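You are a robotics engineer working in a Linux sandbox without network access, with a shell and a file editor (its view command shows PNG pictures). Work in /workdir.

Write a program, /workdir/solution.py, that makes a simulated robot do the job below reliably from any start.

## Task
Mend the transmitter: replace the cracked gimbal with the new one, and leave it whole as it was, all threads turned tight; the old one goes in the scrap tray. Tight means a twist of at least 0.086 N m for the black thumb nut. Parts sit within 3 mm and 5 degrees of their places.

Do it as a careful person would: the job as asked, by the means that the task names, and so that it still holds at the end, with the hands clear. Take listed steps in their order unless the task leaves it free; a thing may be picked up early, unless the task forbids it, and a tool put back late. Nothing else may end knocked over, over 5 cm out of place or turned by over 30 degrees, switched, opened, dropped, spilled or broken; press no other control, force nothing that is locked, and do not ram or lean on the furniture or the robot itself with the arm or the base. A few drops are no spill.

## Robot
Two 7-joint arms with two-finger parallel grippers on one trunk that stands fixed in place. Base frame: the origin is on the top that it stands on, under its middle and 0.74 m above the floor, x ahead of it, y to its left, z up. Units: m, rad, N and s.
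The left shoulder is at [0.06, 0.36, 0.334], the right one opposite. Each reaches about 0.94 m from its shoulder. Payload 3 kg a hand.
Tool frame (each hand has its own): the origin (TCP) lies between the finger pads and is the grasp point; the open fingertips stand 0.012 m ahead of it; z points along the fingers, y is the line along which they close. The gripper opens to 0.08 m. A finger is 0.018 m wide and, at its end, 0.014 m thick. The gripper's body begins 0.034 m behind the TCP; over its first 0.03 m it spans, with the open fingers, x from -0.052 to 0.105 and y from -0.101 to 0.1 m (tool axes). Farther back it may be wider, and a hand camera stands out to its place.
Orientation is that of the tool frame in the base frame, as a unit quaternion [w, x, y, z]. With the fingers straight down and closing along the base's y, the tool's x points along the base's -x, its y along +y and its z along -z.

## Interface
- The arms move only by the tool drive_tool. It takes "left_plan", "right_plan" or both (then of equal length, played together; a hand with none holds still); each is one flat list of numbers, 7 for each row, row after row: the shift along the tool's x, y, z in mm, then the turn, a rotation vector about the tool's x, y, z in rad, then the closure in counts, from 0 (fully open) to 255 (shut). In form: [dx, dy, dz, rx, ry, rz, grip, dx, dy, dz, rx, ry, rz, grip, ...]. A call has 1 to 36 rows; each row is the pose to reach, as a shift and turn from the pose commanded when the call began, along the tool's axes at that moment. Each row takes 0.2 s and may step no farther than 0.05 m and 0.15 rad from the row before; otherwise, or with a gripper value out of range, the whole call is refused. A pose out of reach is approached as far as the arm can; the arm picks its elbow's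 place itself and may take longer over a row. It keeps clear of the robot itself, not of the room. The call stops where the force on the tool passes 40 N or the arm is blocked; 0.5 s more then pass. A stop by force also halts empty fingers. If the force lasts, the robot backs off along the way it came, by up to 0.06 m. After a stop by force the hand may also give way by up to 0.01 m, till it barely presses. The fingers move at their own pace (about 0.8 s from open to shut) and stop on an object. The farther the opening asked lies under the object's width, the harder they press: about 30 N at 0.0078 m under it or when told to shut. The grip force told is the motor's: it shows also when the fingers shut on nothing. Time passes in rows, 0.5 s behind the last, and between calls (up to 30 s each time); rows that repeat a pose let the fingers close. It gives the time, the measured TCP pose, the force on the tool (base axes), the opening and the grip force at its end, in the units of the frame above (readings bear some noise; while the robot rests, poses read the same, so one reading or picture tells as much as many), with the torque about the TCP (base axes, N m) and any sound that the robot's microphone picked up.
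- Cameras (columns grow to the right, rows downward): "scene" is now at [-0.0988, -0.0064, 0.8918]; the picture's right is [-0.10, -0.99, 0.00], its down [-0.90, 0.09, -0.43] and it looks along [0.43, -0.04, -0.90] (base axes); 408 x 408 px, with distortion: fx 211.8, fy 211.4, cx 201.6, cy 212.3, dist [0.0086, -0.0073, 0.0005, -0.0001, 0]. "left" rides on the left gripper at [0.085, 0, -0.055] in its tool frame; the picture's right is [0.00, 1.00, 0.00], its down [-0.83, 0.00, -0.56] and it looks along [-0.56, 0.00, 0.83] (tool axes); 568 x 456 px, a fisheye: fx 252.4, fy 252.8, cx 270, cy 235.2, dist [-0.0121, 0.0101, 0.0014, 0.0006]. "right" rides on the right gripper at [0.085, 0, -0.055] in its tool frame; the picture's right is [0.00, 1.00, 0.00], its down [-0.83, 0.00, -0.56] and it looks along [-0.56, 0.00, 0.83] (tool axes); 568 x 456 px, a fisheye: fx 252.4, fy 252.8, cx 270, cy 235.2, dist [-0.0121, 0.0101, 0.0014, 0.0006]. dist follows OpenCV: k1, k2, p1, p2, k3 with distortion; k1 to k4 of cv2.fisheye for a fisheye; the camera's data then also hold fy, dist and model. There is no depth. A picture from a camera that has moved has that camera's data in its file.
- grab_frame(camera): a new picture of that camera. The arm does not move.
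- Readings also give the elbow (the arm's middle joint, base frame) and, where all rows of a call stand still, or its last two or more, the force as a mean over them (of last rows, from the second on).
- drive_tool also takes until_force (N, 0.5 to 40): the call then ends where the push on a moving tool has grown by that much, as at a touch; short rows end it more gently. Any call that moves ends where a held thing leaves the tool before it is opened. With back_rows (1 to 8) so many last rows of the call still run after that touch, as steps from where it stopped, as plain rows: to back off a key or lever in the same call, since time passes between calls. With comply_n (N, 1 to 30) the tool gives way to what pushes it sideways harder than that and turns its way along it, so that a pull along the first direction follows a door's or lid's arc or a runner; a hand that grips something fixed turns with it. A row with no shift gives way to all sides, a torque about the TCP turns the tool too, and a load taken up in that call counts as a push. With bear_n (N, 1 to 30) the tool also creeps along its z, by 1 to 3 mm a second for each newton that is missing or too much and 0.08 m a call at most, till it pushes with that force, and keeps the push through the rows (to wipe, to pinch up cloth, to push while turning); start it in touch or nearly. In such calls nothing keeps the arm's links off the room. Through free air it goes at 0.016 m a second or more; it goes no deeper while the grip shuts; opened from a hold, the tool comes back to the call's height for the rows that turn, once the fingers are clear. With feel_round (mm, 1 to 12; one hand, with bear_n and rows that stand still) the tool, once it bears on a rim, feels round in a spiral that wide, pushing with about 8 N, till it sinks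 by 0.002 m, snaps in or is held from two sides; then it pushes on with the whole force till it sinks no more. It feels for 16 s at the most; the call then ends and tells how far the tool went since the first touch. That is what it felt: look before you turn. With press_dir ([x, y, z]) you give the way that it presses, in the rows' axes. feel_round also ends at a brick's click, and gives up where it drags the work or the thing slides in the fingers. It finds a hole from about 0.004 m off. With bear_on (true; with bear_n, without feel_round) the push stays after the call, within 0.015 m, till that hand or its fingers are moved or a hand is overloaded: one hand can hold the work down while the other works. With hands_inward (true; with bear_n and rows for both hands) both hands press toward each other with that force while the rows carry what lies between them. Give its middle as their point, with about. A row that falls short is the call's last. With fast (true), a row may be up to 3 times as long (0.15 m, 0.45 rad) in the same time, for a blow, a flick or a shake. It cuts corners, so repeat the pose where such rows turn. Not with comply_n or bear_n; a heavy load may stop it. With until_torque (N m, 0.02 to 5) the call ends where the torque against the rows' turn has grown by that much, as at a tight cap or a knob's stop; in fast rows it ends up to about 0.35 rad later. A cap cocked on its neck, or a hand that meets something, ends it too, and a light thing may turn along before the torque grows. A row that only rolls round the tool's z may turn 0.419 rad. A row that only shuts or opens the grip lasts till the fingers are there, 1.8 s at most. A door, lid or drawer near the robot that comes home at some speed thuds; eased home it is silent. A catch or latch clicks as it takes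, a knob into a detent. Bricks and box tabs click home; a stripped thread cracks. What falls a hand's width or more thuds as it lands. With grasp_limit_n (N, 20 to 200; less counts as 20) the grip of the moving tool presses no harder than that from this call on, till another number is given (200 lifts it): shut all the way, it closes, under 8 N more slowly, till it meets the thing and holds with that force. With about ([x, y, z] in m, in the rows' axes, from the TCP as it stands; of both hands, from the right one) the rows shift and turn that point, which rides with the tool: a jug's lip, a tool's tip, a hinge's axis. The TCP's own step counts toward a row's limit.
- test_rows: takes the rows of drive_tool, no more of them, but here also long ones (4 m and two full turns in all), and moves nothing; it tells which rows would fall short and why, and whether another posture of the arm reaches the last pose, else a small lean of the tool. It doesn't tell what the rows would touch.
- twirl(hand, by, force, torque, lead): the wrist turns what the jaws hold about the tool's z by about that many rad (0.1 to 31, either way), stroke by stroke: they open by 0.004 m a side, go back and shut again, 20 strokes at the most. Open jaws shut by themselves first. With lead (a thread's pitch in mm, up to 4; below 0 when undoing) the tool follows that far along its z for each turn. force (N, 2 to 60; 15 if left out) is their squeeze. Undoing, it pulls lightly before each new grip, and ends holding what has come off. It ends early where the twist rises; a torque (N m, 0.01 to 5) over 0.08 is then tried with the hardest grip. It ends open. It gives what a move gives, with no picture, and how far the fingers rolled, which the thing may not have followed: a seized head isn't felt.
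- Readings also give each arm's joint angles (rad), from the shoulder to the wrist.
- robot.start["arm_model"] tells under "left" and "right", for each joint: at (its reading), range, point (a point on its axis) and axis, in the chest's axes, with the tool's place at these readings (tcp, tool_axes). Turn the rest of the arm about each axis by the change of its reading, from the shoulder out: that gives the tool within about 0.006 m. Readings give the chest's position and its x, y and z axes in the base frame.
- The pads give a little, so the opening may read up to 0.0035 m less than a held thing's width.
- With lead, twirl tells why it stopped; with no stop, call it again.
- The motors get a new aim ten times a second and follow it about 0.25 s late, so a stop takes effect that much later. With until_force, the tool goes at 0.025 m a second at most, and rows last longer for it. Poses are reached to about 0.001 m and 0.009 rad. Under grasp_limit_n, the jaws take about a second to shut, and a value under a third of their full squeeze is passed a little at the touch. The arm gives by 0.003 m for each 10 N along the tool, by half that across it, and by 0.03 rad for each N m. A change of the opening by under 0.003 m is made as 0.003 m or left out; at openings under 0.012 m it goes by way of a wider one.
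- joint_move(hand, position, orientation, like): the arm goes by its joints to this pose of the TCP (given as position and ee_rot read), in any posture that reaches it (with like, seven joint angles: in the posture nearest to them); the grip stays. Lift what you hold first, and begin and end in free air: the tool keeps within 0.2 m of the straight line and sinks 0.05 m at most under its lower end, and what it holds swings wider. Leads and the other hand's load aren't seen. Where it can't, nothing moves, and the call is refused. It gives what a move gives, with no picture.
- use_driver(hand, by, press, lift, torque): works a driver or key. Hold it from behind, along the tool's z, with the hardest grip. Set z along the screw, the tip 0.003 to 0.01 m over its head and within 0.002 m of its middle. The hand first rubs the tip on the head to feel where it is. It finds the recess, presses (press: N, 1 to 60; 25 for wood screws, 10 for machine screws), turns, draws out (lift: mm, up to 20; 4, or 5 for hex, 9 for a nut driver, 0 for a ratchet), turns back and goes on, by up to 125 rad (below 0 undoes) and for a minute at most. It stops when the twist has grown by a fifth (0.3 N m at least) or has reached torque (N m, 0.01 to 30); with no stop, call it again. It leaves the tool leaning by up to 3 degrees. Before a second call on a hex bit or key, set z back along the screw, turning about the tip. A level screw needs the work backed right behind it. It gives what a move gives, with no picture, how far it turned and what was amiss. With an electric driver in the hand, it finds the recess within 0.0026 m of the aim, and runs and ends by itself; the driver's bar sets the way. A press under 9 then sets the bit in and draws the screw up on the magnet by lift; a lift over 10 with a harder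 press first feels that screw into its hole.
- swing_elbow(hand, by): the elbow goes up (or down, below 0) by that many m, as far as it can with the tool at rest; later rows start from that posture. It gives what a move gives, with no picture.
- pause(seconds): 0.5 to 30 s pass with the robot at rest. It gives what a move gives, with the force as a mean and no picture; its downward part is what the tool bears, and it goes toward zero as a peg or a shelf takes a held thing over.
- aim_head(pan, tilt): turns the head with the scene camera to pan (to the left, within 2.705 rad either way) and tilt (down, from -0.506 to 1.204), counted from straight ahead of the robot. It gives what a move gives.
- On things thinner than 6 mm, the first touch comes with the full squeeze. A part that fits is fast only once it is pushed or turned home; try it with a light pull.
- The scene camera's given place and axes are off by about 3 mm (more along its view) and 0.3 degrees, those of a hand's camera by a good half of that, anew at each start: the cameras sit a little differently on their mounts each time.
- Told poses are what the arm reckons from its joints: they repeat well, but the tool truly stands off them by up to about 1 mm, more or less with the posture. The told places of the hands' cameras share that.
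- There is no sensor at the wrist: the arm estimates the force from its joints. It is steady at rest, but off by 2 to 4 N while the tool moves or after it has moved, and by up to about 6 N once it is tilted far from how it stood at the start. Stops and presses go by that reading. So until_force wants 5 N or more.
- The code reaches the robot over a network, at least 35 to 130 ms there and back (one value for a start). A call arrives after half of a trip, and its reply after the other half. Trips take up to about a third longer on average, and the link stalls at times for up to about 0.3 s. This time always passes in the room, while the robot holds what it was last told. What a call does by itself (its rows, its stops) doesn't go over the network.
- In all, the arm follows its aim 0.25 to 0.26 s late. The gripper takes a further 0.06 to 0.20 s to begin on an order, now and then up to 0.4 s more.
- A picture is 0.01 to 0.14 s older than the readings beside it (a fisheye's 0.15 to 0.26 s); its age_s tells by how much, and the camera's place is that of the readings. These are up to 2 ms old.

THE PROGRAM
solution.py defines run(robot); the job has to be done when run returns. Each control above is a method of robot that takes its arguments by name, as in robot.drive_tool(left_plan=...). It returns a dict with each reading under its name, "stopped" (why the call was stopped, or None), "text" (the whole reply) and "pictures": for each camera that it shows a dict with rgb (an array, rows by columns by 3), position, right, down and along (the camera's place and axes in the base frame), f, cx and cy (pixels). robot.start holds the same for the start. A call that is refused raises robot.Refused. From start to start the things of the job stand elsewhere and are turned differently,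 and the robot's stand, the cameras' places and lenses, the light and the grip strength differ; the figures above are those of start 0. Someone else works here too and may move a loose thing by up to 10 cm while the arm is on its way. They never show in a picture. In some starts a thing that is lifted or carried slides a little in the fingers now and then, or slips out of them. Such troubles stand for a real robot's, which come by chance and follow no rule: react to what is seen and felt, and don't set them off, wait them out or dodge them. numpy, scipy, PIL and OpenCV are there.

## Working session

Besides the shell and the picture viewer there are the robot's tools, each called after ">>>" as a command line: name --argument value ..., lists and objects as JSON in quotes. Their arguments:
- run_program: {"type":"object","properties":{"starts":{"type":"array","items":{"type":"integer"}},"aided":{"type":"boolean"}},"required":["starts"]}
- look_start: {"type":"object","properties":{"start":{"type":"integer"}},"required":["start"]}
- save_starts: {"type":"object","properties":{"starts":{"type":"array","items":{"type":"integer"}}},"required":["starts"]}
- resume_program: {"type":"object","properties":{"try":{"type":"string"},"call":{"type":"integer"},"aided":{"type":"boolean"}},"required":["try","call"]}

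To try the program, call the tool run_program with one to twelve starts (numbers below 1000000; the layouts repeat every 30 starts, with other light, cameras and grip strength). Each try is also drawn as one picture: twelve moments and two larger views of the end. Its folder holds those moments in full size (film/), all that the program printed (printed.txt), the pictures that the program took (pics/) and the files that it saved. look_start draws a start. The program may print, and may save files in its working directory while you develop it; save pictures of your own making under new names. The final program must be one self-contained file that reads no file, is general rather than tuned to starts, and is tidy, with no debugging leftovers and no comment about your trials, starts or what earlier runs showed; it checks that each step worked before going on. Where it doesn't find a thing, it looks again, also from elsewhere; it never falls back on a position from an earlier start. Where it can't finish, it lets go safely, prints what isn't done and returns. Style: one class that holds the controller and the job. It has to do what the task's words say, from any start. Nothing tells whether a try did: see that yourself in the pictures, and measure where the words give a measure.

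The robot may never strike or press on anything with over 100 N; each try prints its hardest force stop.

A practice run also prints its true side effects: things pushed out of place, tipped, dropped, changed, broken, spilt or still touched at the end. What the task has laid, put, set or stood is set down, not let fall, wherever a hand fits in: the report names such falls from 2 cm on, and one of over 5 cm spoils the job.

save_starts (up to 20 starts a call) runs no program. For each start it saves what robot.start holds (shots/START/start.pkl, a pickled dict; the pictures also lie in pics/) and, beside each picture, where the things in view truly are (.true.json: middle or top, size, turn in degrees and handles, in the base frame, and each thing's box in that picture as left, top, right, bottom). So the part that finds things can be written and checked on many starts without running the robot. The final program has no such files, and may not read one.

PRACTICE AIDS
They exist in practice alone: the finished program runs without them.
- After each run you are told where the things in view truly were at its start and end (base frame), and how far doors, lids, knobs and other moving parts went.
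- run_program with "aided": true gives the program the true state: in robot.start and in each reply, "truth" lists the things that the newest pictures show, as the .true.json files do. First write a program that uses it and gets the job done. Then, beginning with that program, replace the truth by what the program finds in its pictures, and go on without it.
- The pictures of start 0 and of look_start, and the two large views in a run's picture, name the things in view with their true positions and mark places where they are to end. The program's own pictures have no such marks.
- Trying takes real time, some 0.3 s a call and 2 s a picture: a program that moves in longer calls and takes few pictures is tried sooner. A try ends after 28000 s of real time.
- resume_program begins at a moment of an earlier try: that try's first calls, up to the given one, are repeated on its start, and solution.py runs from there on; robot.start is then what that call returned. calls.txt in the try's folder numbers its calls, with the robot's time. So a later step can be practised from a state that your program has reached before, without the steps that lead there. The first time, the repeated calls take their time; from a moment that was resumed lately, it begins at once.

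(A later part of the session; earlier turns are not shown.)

```bash
cd /workdir && sed -n 420,900p core.py
```

```text
                self.mounts[self.side] = inv(seen) @ view.eye
                view.eye = hand @ self.mounts[self.side]
        finger = list(product((-10, 10), ((-0.5, -9.5), (15, -9.5), (-0.5, 6), (27, 24), (27, 40), (5, 40))))
        for side in (1, -1):
            cover(view, apply(hand, [(x, side * (half_gap + y), z) for x, (y, z) in finger]))
        for y in range(-200, 200, 20):
            cover(view, apply(hand, list(product([-9], (y, y + 20), (32, 150)))))
        return view

    def look(self):
        """A picture with the arm at rest. The first one places the camera on the hand by the finger pads."""
        self.call("pause", seconds=0.5)
        return self.view_of(self.robot.grab_frame(camera=self.side)["pictures"][self.side])

    def seat_of(self, part):
        return self.case.pose @ part.seat

    def board_middle(self):
        return np.array([290.0, 60.0]) if self.case.pose is None else apply(self.case.pose, (45, 0, 0))[:2]

    def could_be(self, view, part, place):
        """Whether something that looks like this part is not one of its twins."""
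        twins = [other for other in self.parts if other.kind is part.kind and other is not part]
        if any(other.pose is not None and apart(other.pose, place) < 1.3 * part.kind.half[0] for other in twins):
            return False
        return part.kind is not GIMBAL or is_cracked(view, place) == (part is self.old)

    def track(self, view, part):
        """Refine a part's pose if it is still about where it was."""
        if part.pose is None:
            return False
        kind = part.kind
        nearby = [pose(x, y) @ part.pose for x, y in product(np.linspace(-4.5, 4.5, 7), repeat=2)]
        place, match = max(fit(view, kind.model, part.pose, kind.slack),
                           best_fit(view, kind.model, nearby, kind.slack, 1), key=lambda result: result[1])
        if match > kind.match:
            self.note(part, place)
        return match > kind.match

    def locate(self, view, part):
        """Find a part where it was or anywhere else in the picture."""
        if part is self.case and self.shell.fitted:
            part = self.shell
        if self.track(view, part):
            return True
        board = 10 if self.case.pose is None else self.case.pose[2, 3]
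        levels = board + np.array([0] if part.kind in (CASE, TRAY) else [0, -10, 24, 42])
        for place in detect(view, part.kind, self.board_middle(), levels):
            if self.could_be(view, part, place):
                self.note(part, place)
                return True
        return False

    def note(self, part, place):
        """Record a pose. The lower shell's pose, which a fitted face shell also tells, places all fitted parts."""
        part.pose = place
        if part is self.case or (part is self.shell and part.fitted):
            self.case.pose = upright(place if part is self.case else place @ inv(part.seat))
            for other in self.parts:
                if other.fitted and other is not part:
                    other.pose = self.seat_of(other)

    def survey(self, *wanted):
        """Look over the board, from one standpoint after another until the wanted parts are found."""
        height = CARRY_HEIGHT + 30 if self.held else SURVEY_HEIGHT
        missing = list(wanted)
        for offset in ((0, 0), (20, -130), (20, 130), (80, 0), (-40, -60), (60, -250), (100, 250)):
            standpoint = pose(*self.board_middle() + offset, height)
            if not self.held:
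                self.opening = OPEN
            self.travel(standpoint)
            if abs(self.reading[self.side + "_joint angles"][2]) > 1.1 and not self.held:
                self.swing(standpoint, 50)
            view = self.look()
            if offset == (0, 0) and not self.held:
                self.overview = view
            missing = [part for part in missing if not self.locate(view, part)]
            if not missing:
                return
        raise RuntimeError(f"the {missing[0].name} is not to be seen")

    def check_hold(self):
        """Measure how the held part sits in the fingers. Returns the picture, or None if the part is gone."""
        part = self.held
        view = self.look()
        if abs(self.gap() - part.kind.width) > 3:
            return None
        hand, hold = self.hand(), inv(self.grip)
        if part.kind is NUT:
            slides, slack = product([0], range(-8, 5), [0]), (0.15, 0.15, 4, 0.5, 0.5, 0.1)
        else:
            slides, slack = product(range(-6, 7, 2), range(-8, 5, 2), range(-15, 16, 3)), (2, 2, 2, 1, 1, 1)
        guesses = [hand @ pose(x, 0, z, lean=(0, pitch)) @ hold for x, z, pitch in slides]
        place, match = max(fit(view, part.kind.model, hand @ hold, slack),
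                           best_fit(view, part.kind.model, guesses, slack, 2), key=lambda result: result[1])
        part.pose = place if match > 0.4 else hand @ hold
        self.grip = inv(part.pose) @ hand
        points = part.kind.model[:, :3]
        cover(view, apply(part.pose, np.vstack([points, points * [1, 1, 0]])))
        return view

    # Choosing grips and places

    def clearance(self, hand, part):
        """The room between a hand that holds this part and the other things, the leaflet behind the board included."""
        things = [apply(other.pose, other.kind.model[:, :3]) for other in self.parts if other is not part]
        fence = [(175 + 0.4 * z, y, z) for y, z in product(range(-300, 301, 15), range(0, 130, 15))]
        antenna = [(86, y, 22) for y in range(-35, 36, 5)]
        points = apply(inv(hand), np.vstack([*things, apply(self.case.pose, fence + antenna)]))
        points[:, 1] = abs(points[:, 1])
        jaw = part.kind.opening / 2
        boxes = np.array([[(-9, 0, -12), (9, jaw + 14, 10)], [(-11, 0, 10), (11, jaw + 27, 34)],
                          [(-40, 0, 34), (52, 101, 120)], [(-105, 0, 34), (0, 45, 120)]])
        return norm(points - np.clip(points, boxes[:, :1], boxes[:, 1:]), axis=-1).min()

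    def choose_grip(self, part, goal):
        """A hand pose on the part that the arm reaches, both there and, if one is given, at the goal."""
        kind, options = part.kind, []
        pitches = (0,) if goal is not None or kind is not GIMBAL else (0, 12, -12, 24, -24)
        for yaw, pitch in product(kind.yaws, pitches):
            grip = pose(*kind.grasp, yaw) @ pose(lean=(0, pitch))
            hands = [part.pose @ grip] + ([] if goal is None or kind is NUT else [goal @ grip])
            room = min(self.clearance(hand, part) for hand in hands)
            cost = 60 * max(0, 4 - room) + 5 * abs(pitch) + sum(abs(yaw_of(hand)) for hand in hands + hands[1:]) / 8
            options.append((cost, grip, hands))
        for _, grip, hands in sorted(options, key=lambda option: option[0]):
            highs = [pose(z=CARRY_HEIGHT - hand[2, 3]) @ hand for hand in hands]
            if self.can_reach(*(place for hand, high in zip(hands, highs) for place in (high, hand, high))):
                return grip
        return None

    def free_spot(self, part, grip, sides):
        """A pose on the bare board, near the part's own spot, at which these arms can set it down and take it."""
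        cell, board = 4, self.case.pose[2, 3]
        points, rgb, clear = plan_view(self.overview, self.board_middle(), board, (160, 340), cell)
        bare = clear & (rgb[..., 1] > 1.08 * np.maximum(rgb[..., 0], rgb[..., 2]))
        wish = apply(self.case.pose, (*part.spot, 0))
        refused = []
        for margin, room in ((8, 10), (4, 6), (0, 3)):
            footprint = np.ones([2 * int(np.ceil((half + margin) / cell)) + 1 for half in part.kind.half])
            spots = points[cv2.erode(bare.astype(np.uint8), footprint, borderValue=0) > 0]
            for spot in spots[np.argsort(norm(spots - wish, axis=1))]:
                place = pose(*spot, -yaw_of(grip))
                hand = place @ grip
                if (any(self.strain(side, hand) for side in sides) or any(apart(hand, other) < 25 for other in refused)
                        or any(apart(hand, shoulder) < 225 for shoulder in SHOULDERS.values())
                        or self.clearance(hand, part) < room):
                    continue
                if self.can_reach(upright(hand, CARRY_HEIGHT), hand):
                    return place
                refused.append(hand)
        raise RuntimeError(f"there is no room on the board for the {part.name}")

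    # Handling

    def take(self, part, grip):
        """Grip a part and lift it, looking at it on the way down. Returns whether it is in the hand."""
        self.opening = part.kind.opening
        for height in (CARRY_HEIGHT - (part.pose @ grip)[2, 3], 28):
            above = pose(z=max(height, 28)) @ part.pose @ grip
            arrived = self.ease(above) if height == 28 else self.travel(above)
            if not arrived or not self.track(self.look(), part):
                return self.let_go()
        target = part.pose @ grip
        if norm(lean_of(target)) < 2.5:
            target = upright(target)
        if not (self.ease(target @ pose(z=15)) and self.ease(target)):
            return self.let_go()
        self.move(target)
        self.set_jaws(0)
        if abs(self.gap() - part.kind.width) > 3:
            return self.let_go(part)
        return self.lift(part)

    def lift(self, part):
        hand = self.hand()
        if part.kind is NUT:
            part.pose = hand @ inv(pose(*NUT.grasp))
        self.held, self.grip, part.fitted = part, inv(part.pose) @ hand, False
        if self.ease(pose(z=20) @ hand, 20) and self.travel(pose(z=max(20, CARRY_HEIGHT - hand[2, 3])) @ hand):
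            return True
        return self.give_up_hold()

    def let_go(self, part=None):
        """Open the jaws round a part, if one is given, and draw the hand up. Returns False: nothing is held."""
        if part:
            self.set_jaws(max(part.kind.opening, min(OPEN, self.gap() + 5)))
        self.held = None
        hand = self.hand()
        if hand[2, 3] < CARRY_HEIGHT - 5:
            out = hand @ pose(z=15)
            self.move(out, pose(z=max(0, CARRY_HEIGHT - out[2, 3])) @ out, step=14)
        return False

    def give_up_hold(self):
        """After a move was cut short: set the part down where it is, if it is still in the fingers."""
        part = self.held
        if self.check_hold():
            self.ease(pose(z=-part.pose[2, 3]) @ self.hand(), 6)
            part.pose = self.hand() @ inv(self.grip)
        return self.let_go(part)

    def hover(self, goal, guide):
        """Carry the held part to just above its goal, watching it and the thing that guides it there."""
        if not self.travel(pose(z=CARRY_HEIGHT - (goal() @ self.grip)[2, 3]) @ goal() @ self.grip):
            return False
        view = self.check_hold()
        if view is None:
            return False
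        if guide is self.tray and not self.track(view, guide):
            self.survey(guide)
            self.travel(upright(goal() @ self.grip, CARRY_HEIGHT))
        elif guide:
            self.track(view, guide)
        return self.ease(pose(z=16) @ goal() @ self.grip)

    def lower(self, goal):
        """Line the held part up with its goal and lower it till it touches."""
        if self.check_hold() is None:
            return False
        target = goal() @ self.grip
        self.move(pose(z=self.hand()[2, 3] - target[2, 3]) @ target)
        self.move(pose(z=-4) @ target, step=2, until_force=6)
        return True

    def set_down(self, goal, guide=None):
        part = self.held
        if not (self.hover(goal, guide) and self.lower(goal)):
            return self.give_up_hold()
        part.pose = upright(self.hand() @ inv(self.grip), goal()[2, 3])
        self.let_go(part)
        return True

    def insert(self, goal, guide):
        """Bring the held part home into a close seat, feeling for it if need be. The jaws stay shut."""
        part = self.held
        if not self.hover(goal, guide):
            return False
        for _ in range(3):
            if not self.lower(goal):
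                return False
            for feel in ({}, {"feel_round": 4}):
                self.call("drive_tool", **self.plan([self.hand()] * 4), bear_n=6 if part.kind is NUT else 12, **feel)
                if self.check_hold() is None:
                    return False
                if part.pose[2, 3] - goal()[2, 3] < 1.8 and apart(part.pose, goal()) < 4:
                    return True
            self.ease(pose(z=16) @ goal() @ self.grip, 20)
        return False

    def set_held_aside(self):
        """Put the held part on the board so that it can be gripped anew."""
        part = self.held
        if self.check_hold() is None:
            return self.let_go(part)
        self.travel(pose(z=CARRY_HEIGHT - self.hand()[2, 3]) @ self.hand())
        spot = self.free_spot(part, self.grip, [self.side])
        return self.set_down(lambda: spot)

    def fetch(self, part, goal):
        """Get a part into a hand that can bring it to the goal, by way of a spot on the board if need be."""
        sides = sorted(SIGNS, key=lambda side: (self.strain(side, part.pose), self.strain(side, goal),
                                                side != self.side))
        for side in sides:
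            self.use_arm(side)
            grip = None if self.strain(side, goal) > 25 else self.choose_grip(part, goal)
            if grip is not None:
                return self.take(part, grip)
            grip = self.choose_grip(part, None)
            if grip is not None:
                spot = self.free_spot(part, pose(*NUT.grasp) if part.kind is NUT else grip, SIGNS)
                if self.take(part, grip):
                    self.set_down(lambda: spot)
                return False
        raise RuntimeError(f"the {part.name} is out of reach")

    def lies_at(self, part, goal, within):
        """Look whether a part stands level at the goal."""
        return (self.track(self.look(), part) and apart(part.pose, goal) < within
                and abs(part.pose[2, 3] - goal[2, 3]) < 2.5 and norm(lean_of(part.pose)) < 3.5)

    # Threads

    def stroke_at(self, place):
        """The lowest and highest yaw of the longest stroke that the hand can make on a nut."""
        easy = self.easy_yaw(place)
        for span in (270, 225, 180, 135, 90):
            for low in range(135 - span, -136, -45):
                hands = [pose(*place[:2, 3], place[2, 3] + NUT.grasp[2], easy + yaw) for yaw in (low, low + span)]
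                if self.can_reach(upright(hands[0], CARRY_HEIGHT), *hands):
                    return easy + low, easy + low + span
        raise RuntimeError("the hand has no room to turn a thumb nut")

    def spin(self, nut, turn, stroke):
        """Run a nut along its thread by this turn (above zero undoes) in long strokes, ending open at their start."""
        x, y, z = apply(self.seat_of(nut), NUT.grasp)
        rise = PITCH / 360
        start, z = (stroke[0], z) if turn > 0 else (stroke[1], z + THREAD_TURN * rise)
        self.opening = NUT.opening
        while abs(turn) > 1:
            part = np.sign(turn) * min(abs(turn), stroke[1] - stroke[0])
            angles = np.linspace(0, part, 2 + int(abs(part) / 23))
            forth = [pose(x, y, z + angle * rise, start + angle) for angle in (0, *angles, part)]
            z, turn = z + part * rise, turn - part
            back = [pose(x, y, z, start + angle) for angle in angles[::-1]]
            openings = [NUT.opening] + [0] * (len(forth) - 1) + [NUT.opening] * len(back)
            if self.call("drive_tool", **self.plan(forth + back, openings), grasp_limit_n=200 if part > 0 else 20):
                self.set_jaws(NUT.opening)
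                self.move(back[-1])

    def reach_nut(self, nut, yaw):
        """Bring the open jaws round a nut that sits on its stud."""
        self.opening = NUT.opening
        self.travel(pose(*self.seat_of(nut)[:2, 3], CARRY_HEIGHT, yaw))
        self.ease(pose(*apply(self.seat_of(nut), NUT.grasp) + 28 * UP, yaw))
        self.track(self.look(), self.shell)
        if not self.ease(pose(*apply(self.seat_of(nut), NUT.grasp), yaw)):
            raise RuntimeError(f"something is in the way of the {nut.name}")

    def twirl(self, by, **options):
        return self.call("twirl", hand=self.side, by=by, lead=float(np.sign(by) * PITCH), force=25, **options)

    # The steps of the job

    def attempts(self, *wanted):
        """Begin each try at a step with a fresh look at the things that it needs."""
        for _ in range(6):
            self.survey(self.case, *wanted)
            yield
        raise RuntimeError("six tries did not do it")

    def inspect(self):
        for self.side in ("left", "right"):
            self.view_of(self.robot.start["pictures"][self.side])
        self.move(upright(self.hand(), max(FREE_HEIGHT, self.hand()[2, 3])))
        self.side = "left"
        self.use_arm("right")
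        self.survey(self.tray, self.new)
        self.travel(upright(self.case.pose @ pose(20), CARRY_HEIGHT))
        view = self.look()
        self.track(view, self.shell)
        if is_cracked(view, self.good.pose):
            self.old.seat, self.good.seat = self.good.seat, self.old.seat
            self.note(self.shell, self.shell.pose)
        if not is_cracked(view, self.old.pose) or is_cracked(view, self.good.pose):
            raise RuntimeError("it is not plain which gimbal is cracked")
        self.new.seat = self.old.seat

    def unscrew(self, nut):
        for _ in self.attempts(self.tray, self.new):
            spot = self.free_spot(nut, pose(*NUT.grasp), [self.side])
            stroke = self.stroke_at(nut.pose)
            self.reach_nut(nut, stroke[0])
            self.spin(nut, THREAD_TURN, stroke)
            if "come off" in self.twirl(-9):
                break
            self.let_go(nut)
        self.set_jaws(0)
        if not (self.lift(nut) and self.set_down(lambda: spot) and self.lies_at(nut, spot, 8)):
            self.set_aside(nut)

    def set_aside(self, part):
        for _ in self.attempts(self.tray, self.new, part):
            spot = self.free_spot(part, pose(*part.kind.grasp), [self.side])
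            if self.fetch(part, spot) and self.set_down(lambda: spot) and self.lies_at(part, spot, 8):
                return

    def scrap(self, part):
        def goal():
            return self.tray.pose @ pose(z=4)

        for _ in self.attempts(self.tray, self.new, part):
            if self.fetch(part, goal()) and self.set_down(goal, self.tray) and self.lies_at(part, goal(), 18):
                return

    def refit(self, part):
        for _ in self.attempts(part):
            if not self.fetch(part, self.seat_of(part)):
                continue
            if not self.insert(lambda: self.seat_of(part), self.case):
                self.set_held_aside()
                continue
            self.let_go(part)
            if part is not self.shell:
                self.track(self.look(), self.case)
            part.fitted = self.lies_at(part, self.seat_of(part), 3)
            if part.fitted:
                return

    def screw_on(self, nut):
        def goal():
            return pose(*apply(self.seat_of(nut), (0, 0, 5)), stroke[1])

        for _ in self.attempts(nut):
            if not self.fetch(nut, self.seat_of(nut)):
                continue
            stroke = self.stroke_at(self.seat_of(nut))
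            if not self.insert(goal, self.shell):
                self.set_held_aside()
                continue
            self.held = None
            self.set_jaws(NUT.opening)
            self.spin(nut, 90 - THREAD_TURN, stroke)
            nut.fitted = "rose to the torque" in self.twirl(25, torque=TIGHT)
            nut.pose = self.seat_of(nut)
            self.let_go(nut)
            if nut.fitted and self.lies_at(nut, self.seat_of(nut), 2.5):
                return

    def run(self):
        steps = [("find the parts", self.inspect),
                 *((f"take off the {nut.name}", self.unscrew, nut) for nut in self.nuts),
                 *((f"take off the {part.name}", self.set_aside, part) for part in (self.shell, self.clamp)),
                 ("put the cracked gimbal in the scrap tray", self.scrap, self.old),
                 *((f"fit the {part.name}", self.refit, part) for part in (self.new, self.clamp, self.shell)),
                 *((f"tighten the {nut.name}", self.screw_on, nut) for nut in self.nuts)]
        try:
            while steps:
                _, action, *arguments = steps[0]
                action(*arguments)
                steps.pop(0)
            print("The transmitter is mended and the cracked gimbal is in the scrap tray.")
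        except (RuntimeError, self.robot.Refused) as trouble:
            print(f"Stopped, because {trouble}. Not done: {'; '.join(step[0] for step in steps)}.")
            if self.held:
                self.give_up_hold()
        self.rest()


def run(robot):
    TransmitterRepair(robot).run()
```

```bash
cd /workdir && cat dev/hook.py; cat dev/off.py; ls runs; for d in runs/012_*; do echo $d; cat $d/log.txt; done
```

```text
# ---- development hook ----
import pickle as _pk, traceback as _tb, sys as _sys
np.set_printoptions(precision=1, suppress=True, linewidth=200)
_log = open('log.txt', 'w', buffering=1)
def _show(T): return np.r_[T[:3, 3], yaw_of(T), lean_of(T)]
def _fmt(a):
    if isinstance(a, np.ndarray) and a.shape == (4, 4): return str(_show(a))
    if isinstance(a, Record): return getattr(a, 'name', 'view')
    if callable(a): return 'fn'
    if isinstance(a, float): return '%.1f' % a
    if isinstance(a, tuple): return '(' + ' '.join(map(_fmt, a)) + ')'
    return str(a)
_S = Record(depth=0, n=0, truth=[], job=None, calls=0, q=0)
def _say(*a): print('%6.1f' % _S.job.reading['t'], '  ' * _S.depth, *a, file=_log)
_NAMES = {'lower shell': 'transmitter lower shell', 'face shell': 'white face shell', 'right thumb nut': 'black thumb nut', 'left thumb nut': 'black thumb nut', 'good gimbal': 'right gimbal'}
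def _err(part):
    ts = [t for t in _S.truth or [] if t['name'] == _NAMES.get(part.name, part.name) and 'centre' in t]
    if not ts or part.pose is None: return ''
    c = apply(part.pose, (14 if part.kind is CASE else 0, 0, {id(CASE): 25.5, id(SHELL): 15.5, id(CLAMP): 7, id(GIMBAL): 31.5, id(NUT): 6, id(TRAY): 14}[id(part.kind)]))
    t = min(ts, key=lambda t: norm(np.array(t['centre']) * 1000 - c))
    return 'ERR %s yaw %.1f tilt %s' % (c - np.array(t['centre']) * 1000, wrap(yaw_of(part.pose) - t['yaw'] - 90), t.get('tilt'))
def _wrap(name):
    f = getattr(TransmitterRepair, name)
    def g(self, *a, **k):
        quiet = name in ('track', 'check_hold', 'can_reach', 'move')
        if not quiet: _say('>', name, *map(_fmt, a)); _S.depth += 1
        try: r = f(self, *a, **k)
        finally: _S.depth -= not quiet
        if name == 'track': _say('track', a[1].name, r, 'q %.2f' % _S.q, _fmt(a[1].pose), _err(a[1]))
        elif name == 'check_hold': _say('hold', self.held.name, r is not None, 'q %.2f' % _S.q, _fmt(inv(self.grip)), _fmt(self.held.pose), _err(self.held))
        elif name == 'move': _say('move', r, _fmt(a[-1]), 'off', _show(inv(a[-1]) @ self.hand()), 'F', self.reading[self.side + '_contact_force'], 'gap %.1f' % self.gap(), 'q', np.array(self.reading[self.side + '_joint angles']), '#%d' % _S.calls)
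        elif name == 'can_reach':
            if not r: _say('cannot reach', _fmt(a[-1]))
        else: _say('<', name, _fmt(r), *([_fmt(a[1].pose), _err(a[1])] if name == 'locate' else []))
        _S.q = 0
        return r
    setattr(TransmitterRepair, name, g)
for _n in 'move can_reach swing use_arm track locate survey check_hold choose_grip free_spot take lift let_go give_up_hold hover lower set_down insert set_held_aside fetch lies_at stroke_at spin reach_nut inspect unscrew set_aside scrap refit screw_on stand_up'.split():
    if hasattr(TransmitterRepair, _n): _wrap(_n)
_fit = fit
def fit(*a, **k):
    r = _fit(*a, **k); _S.q = max(_S.q, r[1]); return r
class _Spy:
    def __init__(s, r): s.r = r; s.start = r.start; s.Refused = r.Refused
    def __getattr__(s, name):
        def f(**k):
            _S.calls += 1
            try: o = getattr(s.r, name)(**k)
            except s.Refused as e: _say('REFUSED', name, e); raise
            if name == 'grab_frame':
                j = _S.job; _S.n += 1; _S.truth = o.get('truth')
                c = dict(o['pictures'][k['camera']], truth=_S.truth, hand=j.side, read={k: v for k, v in j.reading.items() if k not in ('pictures', 'truth', 'arm_model')},
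                         mounts=j.mounts, parts={p.name: (p.pose, p.fitted) for p in j.parts}, held=j.held and j.held.name, grip=j.grip)
                _pk.dump(c, open('p%02d.pkl' % _S.n, 'wb')); _say('PIC', _S.n, '#%d' % _S.calls)
            else:
                ex = [l for l in o['text'].split('\n') if not l.startswith(('left_', 'right_', 'chest', 't:', 'head', 'every row')) and 'joints allow' not in l]
                if ex or name in ('twirl', 'joint_move') or 'bear_n' in k or 'grasp_limit_n' in k:
                    h = _S.job.side
                    _say('  ', name, {a: b for a, b in k.items() if a in ('bear_n', 'feel_round', 'by')}, ex, *([np.array(o[h + '_position']) * 1000, 'gap', o[h + '_finger_gap'], o[h + '_grip_force'], 'F', o[h + '_contact_force'], 'q', np.array(o[h + '_joint angles']), '#%d' % _S.calls] if 'left_position' in o else []))
            return o
        return f
def run(robot):
    _S.job = TransmitterRepair(_Spy(robot))
    try: _S.job.run()
    except Exception: _say(_tb.format_exc()); print(_tb.format_exc()[-400:])
    print('t', _S.job.reading['t'], 'pics', _S.n, 'calls', _S.calls)
"""offline helpers on core.py"""
import sys,pickle,glob,json,time
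sys.path.insert(0,'/workdir'); sys.path.insert(0,'/workdir/dev')
from core import *
import core
from ortho import load,save,truth
np.set_printoptions(precision=1,suppress=True,linewidth=190)
_J={}
def job(s):
    if s not in _J:
        st=pickle.load(open(f'/workdir/shots/{s}/start.pkl','rb'))
        j=TransmitterRepair(Record(start=st))
        for j.side in ('left','right'): j.view_of(st['pictures'][j.side])
        _J[s]=j
    return _J[s]
def oview(d,n):
    c=load(d,n); j=job(int(d.split('start')[1])); j.side=c['hand']; j.reading=c['read']; v=j.view_of(c); v.c=c; return v
def show(T): return np.r_[T[:3,3],yaw_of(T),lean_of(T)]
def overlay(v,items,scale=2,crop=True,gamma=0.8):
    im=cv2.resize((255*(v.rgb.clip(0,255)/255)**gamma).astype(np.uint8),None,fx=scale,fy=scale,interpolation=cv2.INTER_CUBIC); P=[]
    for model,T in items:
        _,px,o,seen=[a[0] for a in outline(v,model,T[None])]; c=contrast(v,model,px[None],o)[0]
        for p,s,k in zip(px,seen,c):
            q=((p+.5)*scale-.5).round().astype(int); P.append(q); cv2.circle(im,(int(q[0]),int(q[1])),1,(0,0,255) if not s else (0,255,0) if k>9 else (255,0,255),-1)
    if crop and P:
        lo=np.clip(np.min(P,0)-20*scale,0,[500*scale,400*scale]); hi=np.maximum(np.max(P,0)+20*scale,lo+10); im=im[lo[1]:hi[1],lo[0]:hi[0]]
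    return im[::-1,::-1].copy()
002_start1
004_start2
005_start2
006_start2
007_start2
008_start2
009_start2
010_start2
011_start10
011_start19
011_start28
011_start3
011_start5
011_start6
011_start7
011_start9
012_start0
012_start3
012_start5
012_start6
runs/012_start0
   0.0  > inspect
   1.0    move True [ 625.7 -278.1  340.     0.     0.     0. ] off [-0.8 -0.4 -0.3  0.   0.   0. ] F [0.0, 0.1, 0.4] gap 80.0 q [ 0.1  0.1  0.   2.  -0.   1.1  0.1] #1
   1.0    > use_arm right
   2.0      move True [546.8 211.2 340.    0.1   0.    0. ] off [-0.2  0.   0.7 -0.   0.1  0.1] F [-0.9, 0.2, -0.2] gap 80.0 q [ 0.2 -0.1  0.1  2.2  0.   1.1  0.3] #2
   4.6      move True [430. 540. 370.   0.   0.   0.] off [-0.1  0.4 -2.1  0.  -0.3  0. ] F [-0.7, 1.4, 1.6] gap 80.0 q [-0.  -0.5 -0.4  2.4 -0.2  1.2 -0.3] #3
   4.6      > swing [430. 540. 370.   0.   0.   0.] 35
   4.6           joint_move {} [] [430.3 540.  370.1] gap 0.08 0.0 F [-1.5, 1.6, 2.6] q [ 0.4 -0.6 -0.7  2.4 -0.4  1.2 -0.1] #4
   6.1      < swing None
   6.1      > swing [ 400. -250.  370.    0.    0.    0.] 25
   6.1           joint_move {} [] [ 399.8 -250.1  369.8] gap 0.08 0.0 F [1.3, -0.6, 1.1] q [ 0.4 -0.6 -0.   2.6 -0.   1.2  0.3] #5
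   8.0      < swing None
   8.0      > survey lower shell
  10.4        move True [290.  60. 280.   0.   0.   0.] off [-0.9  0.2  1.7  0.2 -0.   0.3] F [0.0, -1.2, 0.7] gap 80.0 q [ 0.6 -0.2  0.5  2.4  0.1  0.9  1. ] #6
  11.5        PIC 1 #8
  11.5        > locate view lower shell
  11.5          track face shell False q 0.00 None 
  11.5        < locate True [219.2  29.7  11.1  -0.1   0.    0. ] ERR [-0.8 -0.3  0.6] yaw -0.1 tilt 0
  11.5      < survey None
  11.5    < use_arm None
  11.5    > survey scrap tray new gimbal
  13.0      move True [264.2  29.7 280.    0.    0.    0. ] off [ 0.7 -0.2  0.   0.1  0.  -0.1] F [-0.4, 0.9, 1.7] gap 80.0 q [ 0.6 -0.3  0.5  2.5  0.2  0.9  1. ] #9
  14.1      PIC 2 #11
  14.1      > locate view scrap tray
  14.1        track scrap tray False q 0.00 None 
  14.1  Traceback (most recent call last):
  File "solution.py", line 916, in run
    try: _S.job.run()
         ~~~~~~~~~~^^
  File "solution.py", line 839, in run
    action(*arguments)
    ~~~~~~^^^^^^^^^^^^
  File "solution.py", line 879, in g
    try: r = f(self, *a, **k)
             ~^^^^^^^^^^^^^^^
  File "solution.py", line 757, in inspect
    self.survey(self.tray, self.new)
    ~~~~~~~~~~~^^^^^^^^^^^^^^^^^^^^^
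  File "solution.py", line 879, in g
    try: r = f(self, *a, **k)
             ~^^^^^^^^^^^^^^^
  File "solution.py", line 496, in survey
    missing = [part for part in missing if not self.locate(view, part)]
                                               ~~~~~~~~~~~^^^^^^^^^^^^
  File "solution.py", line 879, in g
    try: r = f(self, *a, **k)
             ~^^^^^^^^^^^^^^^
  File "solution.py", line 466, in locate
    levels = board + np.array([0] if part.kind in (CASE, TRAY) else [0, -10, 24, 42])
                                     ^^^^^^^^^^^^^^^^^^^^^^^^^
ValueError: operands could not be broadcast together with shapes (214,10) (84,10) 

runs/012_start3
   0.0  > inspect
   1.0    move True [ 681.  -118.6  340.     0.     0.     0. ] off [-0.3 -0.4  0.   0.   0.  -0.1] F [-0.7, -0.4, -0.6] gap 80.1 q [ 0.3  0.4  0.1  1.6 -0.   1.2  0.4] #1
   1.0    > use_arm right
   2.0      move True [510.9 422.9 340.    0.1   0.    0. ] off [-0.1 -0.5  0.9 -0.  -0.  -0.1] F [0.0, -0.8, -1.2] gap 80.1 q [-0.2 -0.3  0.   2.4  0.   1.1 -0.1] #2
   4.6      move True [430. 540. 370.   0.   0.   0.] off [ 0.   0.4 -0.6  0.  -0.2  0. ] F [-0.4, -0.5, -1.8] gap 80.1 q [-0.2 -0.5 -0.2  2.4 -0.1  1.2 -0.4] #3
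   4.6      > swing [430. 540. 370.   0.   0.   0.] 35
   4.6           joint_move {} [] [430.4 539.9 369.9] gap 0.0801 0.1 F [0.6, -0.7, 0.9] q [ 0.4 -0.6 -0.7  2.4 -0.4  1.2 -0.1] #4
   6.5      < swing None
   6.5      > swing [ 400. -250.  370.    0.    0.    0.] 25
   6.5           joint_move {} [] [ 399.7 -250.   369.6] gap 0.0801 0.0 F [-0.3, -0.2, 0.8] q [ 0.3 -0.6 -0.   2.6 -0.   1.2  0.3] #5
   8.9      < swing None
   8.9      > survey lower shell
  11.3        move True [290.  60. 280.   0.   0.   0.] off [-2.6 -0.6  0.3  0.3 -0.   0.2] F [-0.1, -1.7, 0.3] gap 80.1 q [ 0.6 -0.2  0.5  2.4  0.1  0.9  1. ] #6
  12.4        PIC 1 #8
  12.4        > locate view lower shell
  12.4          track face shell False q 0.00 None 
  12.4        < locate True [270.8 130.3  10.2  -0.    0.    0. ] ERR [ 0.8  0.3 -0.3] yaw -0.0 tilt 0
  12.4      < survey None
  12.4    < use_arm None
  12.4    > survey scrap tray new gimbal
  14.4      move True [315.8 130.3 280.    0.    0.    0. ] off [ 0.9 -0.1  0.7 -0.2 -0.1  0. ] F [0.7, -1.0, 0.8] gap 80.1 q [ 0.6  0.1  0.5  2.1 -0.1  1.   1.1] #9
  15.5      PIC 2 #11
  15.5      > locate view scrap tray
  15.5        track scrap tray False q 0.00 None 
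  15.5  Traceback (most recent call last):
  File "solution.py", line 916, in run
    try: _S.job.run()
         ~~~~~~~~~~^^
  File "solution.py", line 839, in run
    action(*arguments)
    ~~~~~~^^^^^^^^^^^^
  File "solution.py", line 879, in g
    try: r = f(self, *a, **k)
             ~^^^^^^^^^^^^^^^
  File "solution.py", line 757, in inspect
    self.survey(self.tray, self.new)
    ~~~~~~~~~~~^^^^^^^^^^^^^^^^^^^^^
  File "solution.py", line 879, in g
    try: r = f(self, *a, **k)
             ~^^^^^^^^^^^^^^^
  File "solution.py", line 496, in survey
    missing = [part for part in missing if not self.locate(view, part)]
                                               ~~~~~~~~~~~^^^^^^^^^^^^
  File "solution.py", line 879, in g
    try: r = f(self, *a, **k)
             ~^^^^^^^^^^^^^^^
  File "solution.py", line 466, in locate
    levels = board + np.array([0] if part.kind in (CASE, TRAY) else [0, -10, 24, 42])
                                     ^^^^^^^^^^^^^^^^^^^^^^^^^
ValueError: operands could not be broadcast together with shapes (214,10) (84,10) 

runs/012_start5
   0.0  > inspect
   0.8    move True [ 382.  -359.4  340.     0.     0.     0. ] off [-0.1  0.   0.2  0.  -0.1  0.1] F [0.1, -0.2, -0.7] gap 80.0 q [ 0.  -0.7 -0.   2.7 -0.   1.2  0. ] #1
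   0.8    > use_arm right
   4.5      move True [430. 540. 370.   0.   0.   0.] off [-0.6  0.4  0.1  0.  -0.1  0. ] F [-0.3, 0.4, 0.2] gap 80.0 q [-0.  -0.5 -0.4  2.4 -0.2  1.2 -0.3] #2
   4.5      > swing [430. 540. 370.   0.   0.   0.] 35
   4.5           joint_move {} [] [430.3 539.9 370.2] gap 0.08 0.1 F [-0.1, -0.7, 0.2] q [ 0.3 -0.6 -0.7  2.4 -0.4  1.2 -0.1] #3
   5.8      < swing None
   5.8      > swing [ 400. -250.  370.    0.    0.    0.] 25
   5.8           joint_move {} [] [ 400.1 -249.7  369.5] gap 0.08 0.1 F [-1.4, -0.4, 0.0] q [ 0.4 -0.6 -0.   2.6 -0.   1.2  0.3] #4
   7.1      < swing None
   7.1      > survey lower shell
   9.5        move True [290.  60. 280.   0.   0.   0.] off [-0.7  0.4  2.  -0.1  0.1 -0. ] F [-0.3, -0.4, 0.5] gap 80.0 q [ 0.6 -0.2  0.5  2.4  0.1  0.9  1. ] #5
  10.6        PIC 1 #7
  10.6        > locate view lower shell
  10.6          track face shell False q 0.00 None 
  10.6        < locate True [269.5 -20.3   9.5  -0.2   0.    0. ] ERR [-0.5 -0.3 -1. ] yaw -0.2 tilt 0
  10.6      < survey None
  10.6    < use_arm None
  10.6    > survey scrap tray new gimbal
  12.6      move True [314.5 -20.4 280.    0.    0.    0. ] off [ 1.2 -0.2 -0.1  0.3  0.2 -0.1] F [0.3, -0.1, -0.4] gap 80.0 q [ 0.5 -0.3  0.4  2.5  0.2  0.9  0.8] #8
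  13.7      PIC 2 #10
  13.7      > locate view scrap tray
  13.7        track scrap tray False q 0.00 None 
  13.7  Traceback (most recent call last):
  File "solution.py", line 916, in run
    try: _S.job.run()
         ~~~~~~~~~~^^
  File "solution.py", line 839, in run
    action(*arguments)
    ~~~~~~^^^^^^^^^^^^
  File "solution.py", line 879, in g
    try: r = f(self, *a, **k)
             ~^^^^^^^^^^^^^^^
  File "solution.py", line 757, in inspect
    self.survey(self.tray, self.new)
    ~~~~~~~~~~~^^^^^^^^^^^^^^^^^^^^^
  File "solution.py", line 879, in g
    try: r = f(self, *a, **k)
             ~^^^^^^^^^^^^^^^
  File "solution.py", line 496, in survey
    missing = [part for part in missing if not self.locate(view, part)]
                                               ~~~~~~~~~~~^^^^^^^^^^^^
  File "solution.py", line 879, in g
    try: r = f(self, *a, **k)
             ~^^^^^^^^^^^^^^^
  File "solution.py", line 466, in locate
    levels = board + np.array([0] if part.kind in (CASE, TRAY) else [0, -10, 24, 42])
                                     ^^^^^^^^^^^^^^^^^^^^^^^^^
ValueError: operands could not be broadcast together with shapes (214,10) (84,10) 

runs/012_start6
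   0.0  > inspect
   0.8    move True [ 571.4 -138.4  360.2    0.     0.     0. ] off [ 0.   0.   0.   0.   0.  -0.1] F [0.0, -0.1, 0.1] gap 79.9 q [ 0.3  0.   0.1  2.  -0.   1.1  0.4] #1
   0.8    > use_arm right
   1.7      move True [444.8 267.  340.    0.    0.    0. ] off [-0.2 -0.2  0.5  0.   0.  -0.2] F [-0.2, -2.4, -1.4] gap 79.9 q [ 0.5 -0.5 -0.2  2.5 -0.1  1.1  0.3] #2
   3.9      move True [430. 540. 370.   0.   0.   0.] off [-0.4  0.8 -0.4 -0.1  0.   0.2] F [-0.6, -1.3, -0.3] gap 79.9 q [ 0.3 -0.6 -0.6  2.4 -0.3  1.2 -0.2] #3
   3.9      > swing [430. 540. 370.   0.   0.   0.] 35
   3.9           joint_move {} [] [430.3 539.9 369.7] gap 0.0799 0.0 F [1.2, -0.4, -0.7] q [ 0.3 -0.6 -0.7  2.4 -0.4  1.2 -0.1] #4
   4.8      < swing None
   4.8      > swing [ 400. -250.  370.    0.    0.    0.] 25
   4.8           joint_move {} [] [ 400.1 -250.3  369.9] gap 0.0799 0.0 F [0.4, 0.0, -0.5] q [ 0.3 -0.6  0.   2.6  0.   1.2  0.3] #5
   6.8      < swing None
   6.8      > survey lower shell
   9.2        move True [290.  60. 280.   0.   0.   0.] off [ 0.   0.1 -1.3 -0.1  0.   0. ] F [0.4, -0.7, -0.8] gap 79.9 q [ 0.5 -0.2  0.6  2.4  0.1  0.9  1. ] #6
  10.3        PIC 1 #8
  10.3        > locate view lower shell
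  10.3          track face shell False q 0.00 None 
  10.3        < locate True [220.2  30.1  10.9  -0.2   0.    0. ] ERR [0.2 0.  0.4] yaw -0.2 tilt 0
  10.3      < survey None
  10.3    < use_arm None
  10.3    > survey scrap tray new gimbal
  12.2      move True [265.2  29.9 280.    0.    0.    0. ] off [-0.7 -0.5  0.5  0.1 -0.2  0.1] F [0.3, -0.4, -2.2] gap 79.9 q [ 0.5 -0.3  0.6  2.5  0.2  0.9  0.9] #9
  13.3      PIC 2 #11
  13.3      > locate view scrap tray
  13.3        track scrap tray False q 0.00 None 
  13.3  Traceback (most recent call last):
  File "solution.py", line 916, in run
    try: _S.job.run()
         ~~~~~~~~~~^^
  File "solution.py", line 839, in run
    action(*arguments)
    ~~~~~~^^^^^^^^^^^^
  File "solution.py", line 879, in g
    try: r = f(self, *a, **k)
             ~^^^^^^^^^^^^^^^
  File "solution.py", line 757, in inspect
    self.survey(self.tray, self.new)
    ~~~~~~~~~~~^^^^^^^^^^^^^^^^^^^^^
  File "solution.py", line 879, in g
    try: r = f(self, *a, **k)
             ~^^^^^^^^^^^^^^^
  File "solution.py", line 496, in survey
    missing = [part for part in missing if not self.locate(view, part)]
                                               ~~~~~~~~~~~^^^^^^^^^^^^
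  File "solution.py", line 879, in g
    try: r = f(self, *a, **k)
             ~^^^^^^^^^^^^^^^
  File "solution.py", line 466, in locate
    levels = board + np.array([0] if part.kind in (CASE, TRAY) else [0, -10, 24, 42])
                                     ^^^^^^^^^^^^^^^^^^^^^^^^^
ValueError: operands could not be broadcast together with shapes (214,10) (84,10) 
```

```bash
cd /workdir && sed -i 's/\[0\] if part.kind in (CASE, TRAY) else/[0] if part is self.case or part is self.tray else/' core.py && grep -n " in (CASE\| == CASE\|kind ==" core.py; cat core.py dev/hook.py > solution.py; python -c "import solution"
```

```text
(no output)
```

>>> run_program --starts '[0,3,5,6]' --aided true

```text
start 0: the program ran to its end; ended at 783 s after 436 calls; force stops 0; side effects: none; picture: runs/013_start0/film.png
truly, at the start (base frame, m): new gimbal middle [0.178, -0.128, 0.042], turned -90.0 degrees; right gimbal middle [0.228, -0.016, 0.048], turned -90.0 degrees; white face shell middle [0.22, 0.03, 0.05], turned -90.0 degrees; cracked gimbal middle [0.228, 0.076, 0.048], turned -90.0 degrees; scrap tray top [0.286, -0.21, 0.014], turned 90.0 degrees; transmitter leaflet middle [0.516, -0.065, 0.133], turned -92.0 degrees; orange fuse middle [0.347, 0.445, 0.02], turned -90.0 degrees; scrap tray middle [0.286, -0.21, 0.024], turned -90.0 degrees; green repair board middle [0.265, 0.03, 0.01], turned -90.0 degrees; blue pack lid middle [0.277, 0.435, 0.017], turned -90.0 degrees
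truly, at the end (base frame, m): new gimbal middle [0.227, 0.076, 0.048], turned -90.0 degrees; right gimbal middle [0.227, -0.016, 0.048], turned -90.0 degrees; gimbal clamp middle [0.227, 0.03, 0.053], turned -90.0 degrees; white face shell middle [0.218, 0.031, 0.05], turned -90.0 degrees; black thumb nut middle [0.175, 0.096, 0.058], turned 80.0 degrees; black thumb nut middle [0.175, -0.036, 0.058], turned 81.0 degrees; cracked gimbal middle [0.287, -0.209, 0.046], turned -90.0 degrees; scrap tray top [0.286, -0.21, 0.014], turned 90.0 degrees; battery pack leaflet middle [0.503, 0.62, 0.133], turned -90.0 degrees; orange fuse middle [0.347, 0.445, 0.02], turned -90.0 degrees; gold thumb nut middle [0.342, 0.558, 0.006], turned -90.0 degrees; gold thumb nut middle [0.292, 0.558, 0.006], turned -90.0 degrees; copper bus plate middle [0.31, 0.627, 0.006], turned -90.0 degrees; blue pack lid middle [0.277, 0.435, 0.017], turned -90.0 degrees; copper bus plate middle [0.31, 0.703, 0.006], turned -90.0 degrees; cell holder middle [0.21, 0.62, 0.055], turned -90.0 degrees
The transmitter is mended and the cracked gimbal is in the scrap tray.
t 782.5 pics 76 calls 436

start 3: the program ran to its end; ended at 738 s after 408 calls; force stops 0; side effects: none; picture: runs/013_start3/film.png
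truly, at the start (base frame, m): new gimbal middle [0.181, -0.069, 0.04], turned -126.0 degrees; right gimbal middle [0.278, 0.084, 0.048], turned -90.0 degrees; gimbal clamp middle [0.278, 0.13, 0.053], turned -90.0 degrees; white face shell middle [0.27, 0.13, 0.05], turned -90.0 degrees; black thumb nut middle [0.226, 0.196, 0.058], turned -90.0 degrees; black thumb nut middle [0.226, 0.064, 0.058], turned -90.0 degrees; cracked gimbal middle [0.278, 0.176, 0.048], turned -90.0 degrees; scrap tray top [0.336, -0.11, 0.014], turned 90.0 degrees; orange fuse middle [0.397, 0.545, 0.02], turned -90.0 degrees; transmitter leaflet middle [0.607, 0.098, 0.133], turned -88.0 degrees; blue pack lid middle [0.327, 0.535, 0.017], turned -90.0 degrees; battery pack leaflet middle [0.553, 0.72, 0.133], turned -90.0 degrees; gold thumb nut middle [0.392, 0.658, 0.006], turned -90.0 degrees; gold thumb nut middle [0.342, 0.658, 0.006], turned -90.0 degrees; grey cell spacer middle [0.24, 0.535, 0.01], turned -90.0 degrees; copper bus plate middle [0.36, 0.727, 0.006], turned -90.0 degrees
truly, at the end (base frame, m): new gimbal middle [0.278, 0.177, 0.048], turned -90.0 degrees; right gimbal middle [0.277, 0.085, 0.048], turned -90.0 degrees; gimbal clamp middle [0.278, 0.131, 0.053], turned -90.0 degrees; white face shell middle [0.27, 0.132, 0.05], turned -90.0 degrees; black thumb nut middle [0.226, 0.197, 0.058], turned 81.0 degrees; black thumb nut middle [0.225, 0.065, 0.058], turned 77.0 degrees; cracked gimbal middle [0.336, -0.11, 0.046], turned -90.0 degrees; scrap tray top [0.336, -0.11, 0.014], turned 90.0 degrees; orange fuse middle [0.397, 0.545, 0.02], turned -90.0 degrees; battery pack leaflet middle [0.553, 0.72, 0.133], turned -90.0 degrees; blue pack lid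 middle [0.327, 0.535, 0.017], turned -90.0 degrees; gold thumb nut middle [0.392, 0.658, 0.006], turned -90.0 degrees; gold thumb nut middle [0.342, 0.658, 0.006], turned -90.0 degrees; grey cell spacer middle [0.24, 0.535, 0.01], turned -90.0 degrees; copper bus plate middle [0.36, 0.727, 0.006], turned -90.0 degrees; orange t-shirt middle [0.183, -0.622, 0.04], its own corners (two of the hem, then the upper outer ends) [[0.193, -0.504, 0.002], [0.202, -0.633, 0.002], [0.08, -0.521, 0.002], [0.254, -0.549, 0.001]], the middle of its top edge [0.16, -0.756, 0.005], 13% lying open
The transmitter is mended and the cracked gimbal is in the scrap tray.
t 738.3 pics 70 calls 408

start 5: the program ran to its end; ended at 781 s after 452 calls; force stops 0; side effects: none; picture: runs/013_start5/film.png
truly, at the start (base frame, m): new gimbal middle [0.175, -0.222, 0.038], turned 20.0 degrees; right gimbal middle [0.278, -0.066, 0.048], turned -90.0 degrees; white face shell middle [0.27, -0.02, 0.05], turned -90.0 degrees; black thumb nut middle [0.226, 0.046, 0.058], turned -90.0 degrees; black thumb nut middle [0.226, -0.086, 0.058], turned -90.0 degrees; cracked gimbal middle [0.278, 0.026, 0.048], turned -90.0 degrees; scrap tray top [0.336, -0.26, 0.014], turned 90.0 degrees; transmitter leaflet middle [0.576, -0.052, 0.133], turned -95.0 degrees; scrap tray middle [0.336, -0.26, 0.024], turned -90.0 degrees
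truly, at the end (base frame, m): new gimbal middle [0.277, 0.025, 0.048], turned -90.0 degrees; right gimbal middle [0.277, -0.067, 0.048], turned -90.0 degrees; gimbal clamp middle [0.277, -0.021, 0.053], turned -90.0 degrees; white face shell middle [0.27, -0.021, 0.05], turned -90.0 degrees; black thumb nut middle [0.225, 0.045, 0.058], turned 74.0 degrees; black thumb nut middle [0.225, -0.087, 0.058], turned 69.0 degrees; cracked gimbal middle [0.336, -0.26, 0.046], turned -90.0 degrees; scrap tray top [0.336, -0.26, 0.014], turned 90.0 degrees; battery pack leaflet middle [0.554, 0.57, 0.133], turned -90.0 degrees; gold thumb nut middle [0.392, 0.508, 0.006], turned -90.0 degrees; copper bus plate middle [0.36, 0.577, 0.006], turned -90.0 degrees; gold thumb nut middle [0.342, 0.508, 0.006], turned -90.0 degrees; orange fuse middle [0.397, 0.395, 0.02], turned -90.0 degrees; cell holder middle [0.26, 0.57, 0.055], turned -90.0 degrees; copper bus plate middle [0.36, 0.653, 0.006], turned -90.0 degrees; blue pack lid middle [0.327, 0.385, 0.017], turned -90.0 degrees
The transmitter is mended and the cracked gimbal is in the scrap tray.
t 781.4 pics 75 calls 452

start 6: the program ran to its end; ended at 291 s after 141 calls; force stops 0; side effects: none; picture: runs/013_start6/film.png
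truly, at the start (base frame, m): new gimbal middle [0.182, 0.179, 0.042], turned 128.0 degrees; right gimbal middle [0.228, -0.016, 0.048], turned -90.0 degrees; gimbal clamp middle [0.228, 0.03, 0.053], turned -90.0 degrees; white face shell middle [0.22, 0.03, 0.05], turned -90.0 degrees; black thumb nut middle [0.176, 0.096, 0.058], turned -90.0 degrees; black thumb nut middle [0.176, -0.036, 0.058], turned -90.0 degrees; cracked gimbal middle [0.228, 0.076, 0.048], turned -90.0 degrees; scrap tray top [0.286, -0.21, 0.014], turned 90.0 degrees; transmitter leaflet middle [0.533, 0.085, 0.133], turned -94.0 degrees; orange fuse middle [0.347, 0.445, 0.02], turned -90.0 degrees; blue pack lid middle [0.277, 0.435, 0.017], turned -90.0 degrees; battery pack leaflet middle [0.504, 0.62, 0.133], turned -90.0 degrees; green repair board middle [0.265, 0.03, 0.01], turned -90.0 degrees; grey cell spacer middle [0.19, 0.435, 0.01], turned -90.0 degrees; gold thumb nut middle [0.342, 0.558, 0.006], turned -90.0 degrees; transmitter lower shell middle [0.234, 0.03, 0.036], turned -90.0 degrees
truly, at the end (base frame, m): new gimbal middle [0.182, 0.179, 0.042], turned 128.0 degrees; right gimbal middle [0.227, -0.015, 0.048], turned -90.0 degrees; gimbal clamp middle [0.228, 0.031, 0.053], turned -90.0 degrees; white face shell middle [0.28, 0.226, 0.032], turned -90.0 degrees; black thumb nut middle [0.347, 0.17, 0.016], turned -68.0 degrees; black thumb nut middle [0.348, -0.11, 0.016], turned -67.0 degrees; cracked gimbal middle [0.227, 0.076, 0.048], turned -90.0 degrees; scrap tray top [0.286, -0.21, 0.014], turned 90.0 degrees; battery pack leaflet middle [0.504, 0.62, 0.133], turned -90.0 degrees; orange fuse middle [0.347, 0.445, 0.02], turned -90.0 degrees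; gold thumb nut middle [0.342, 0.558, 0.006], turned -90.0 degrees; gold thumb nut middle [0.292, 0.558, 0.006], turned -90.0 degrees; copper bus plate middle [0.31, 0.627, 0.006], turned -90.0 degrees; blue pack lid middle [0.277, 0.435, 0.017], turned -90.0 degrees; copper bus plate middle [0.31, 0.703, 0.006], turned -90.0 degrees; cell holder middle [0.21, 0.62, 0.055], turned -90.0 degrees
Stopped, because there is no room on the board for the face shell. Not done: take off the face shell; take off the gimbal clamp; put the cracked gimbal in the scrap tray; fit the new gimbal; fit the gimbal clamp; fit the face shell; tighten the right thumb nut; tighten the left thumb nut.
t 290.5 pics 20 calls 141
```

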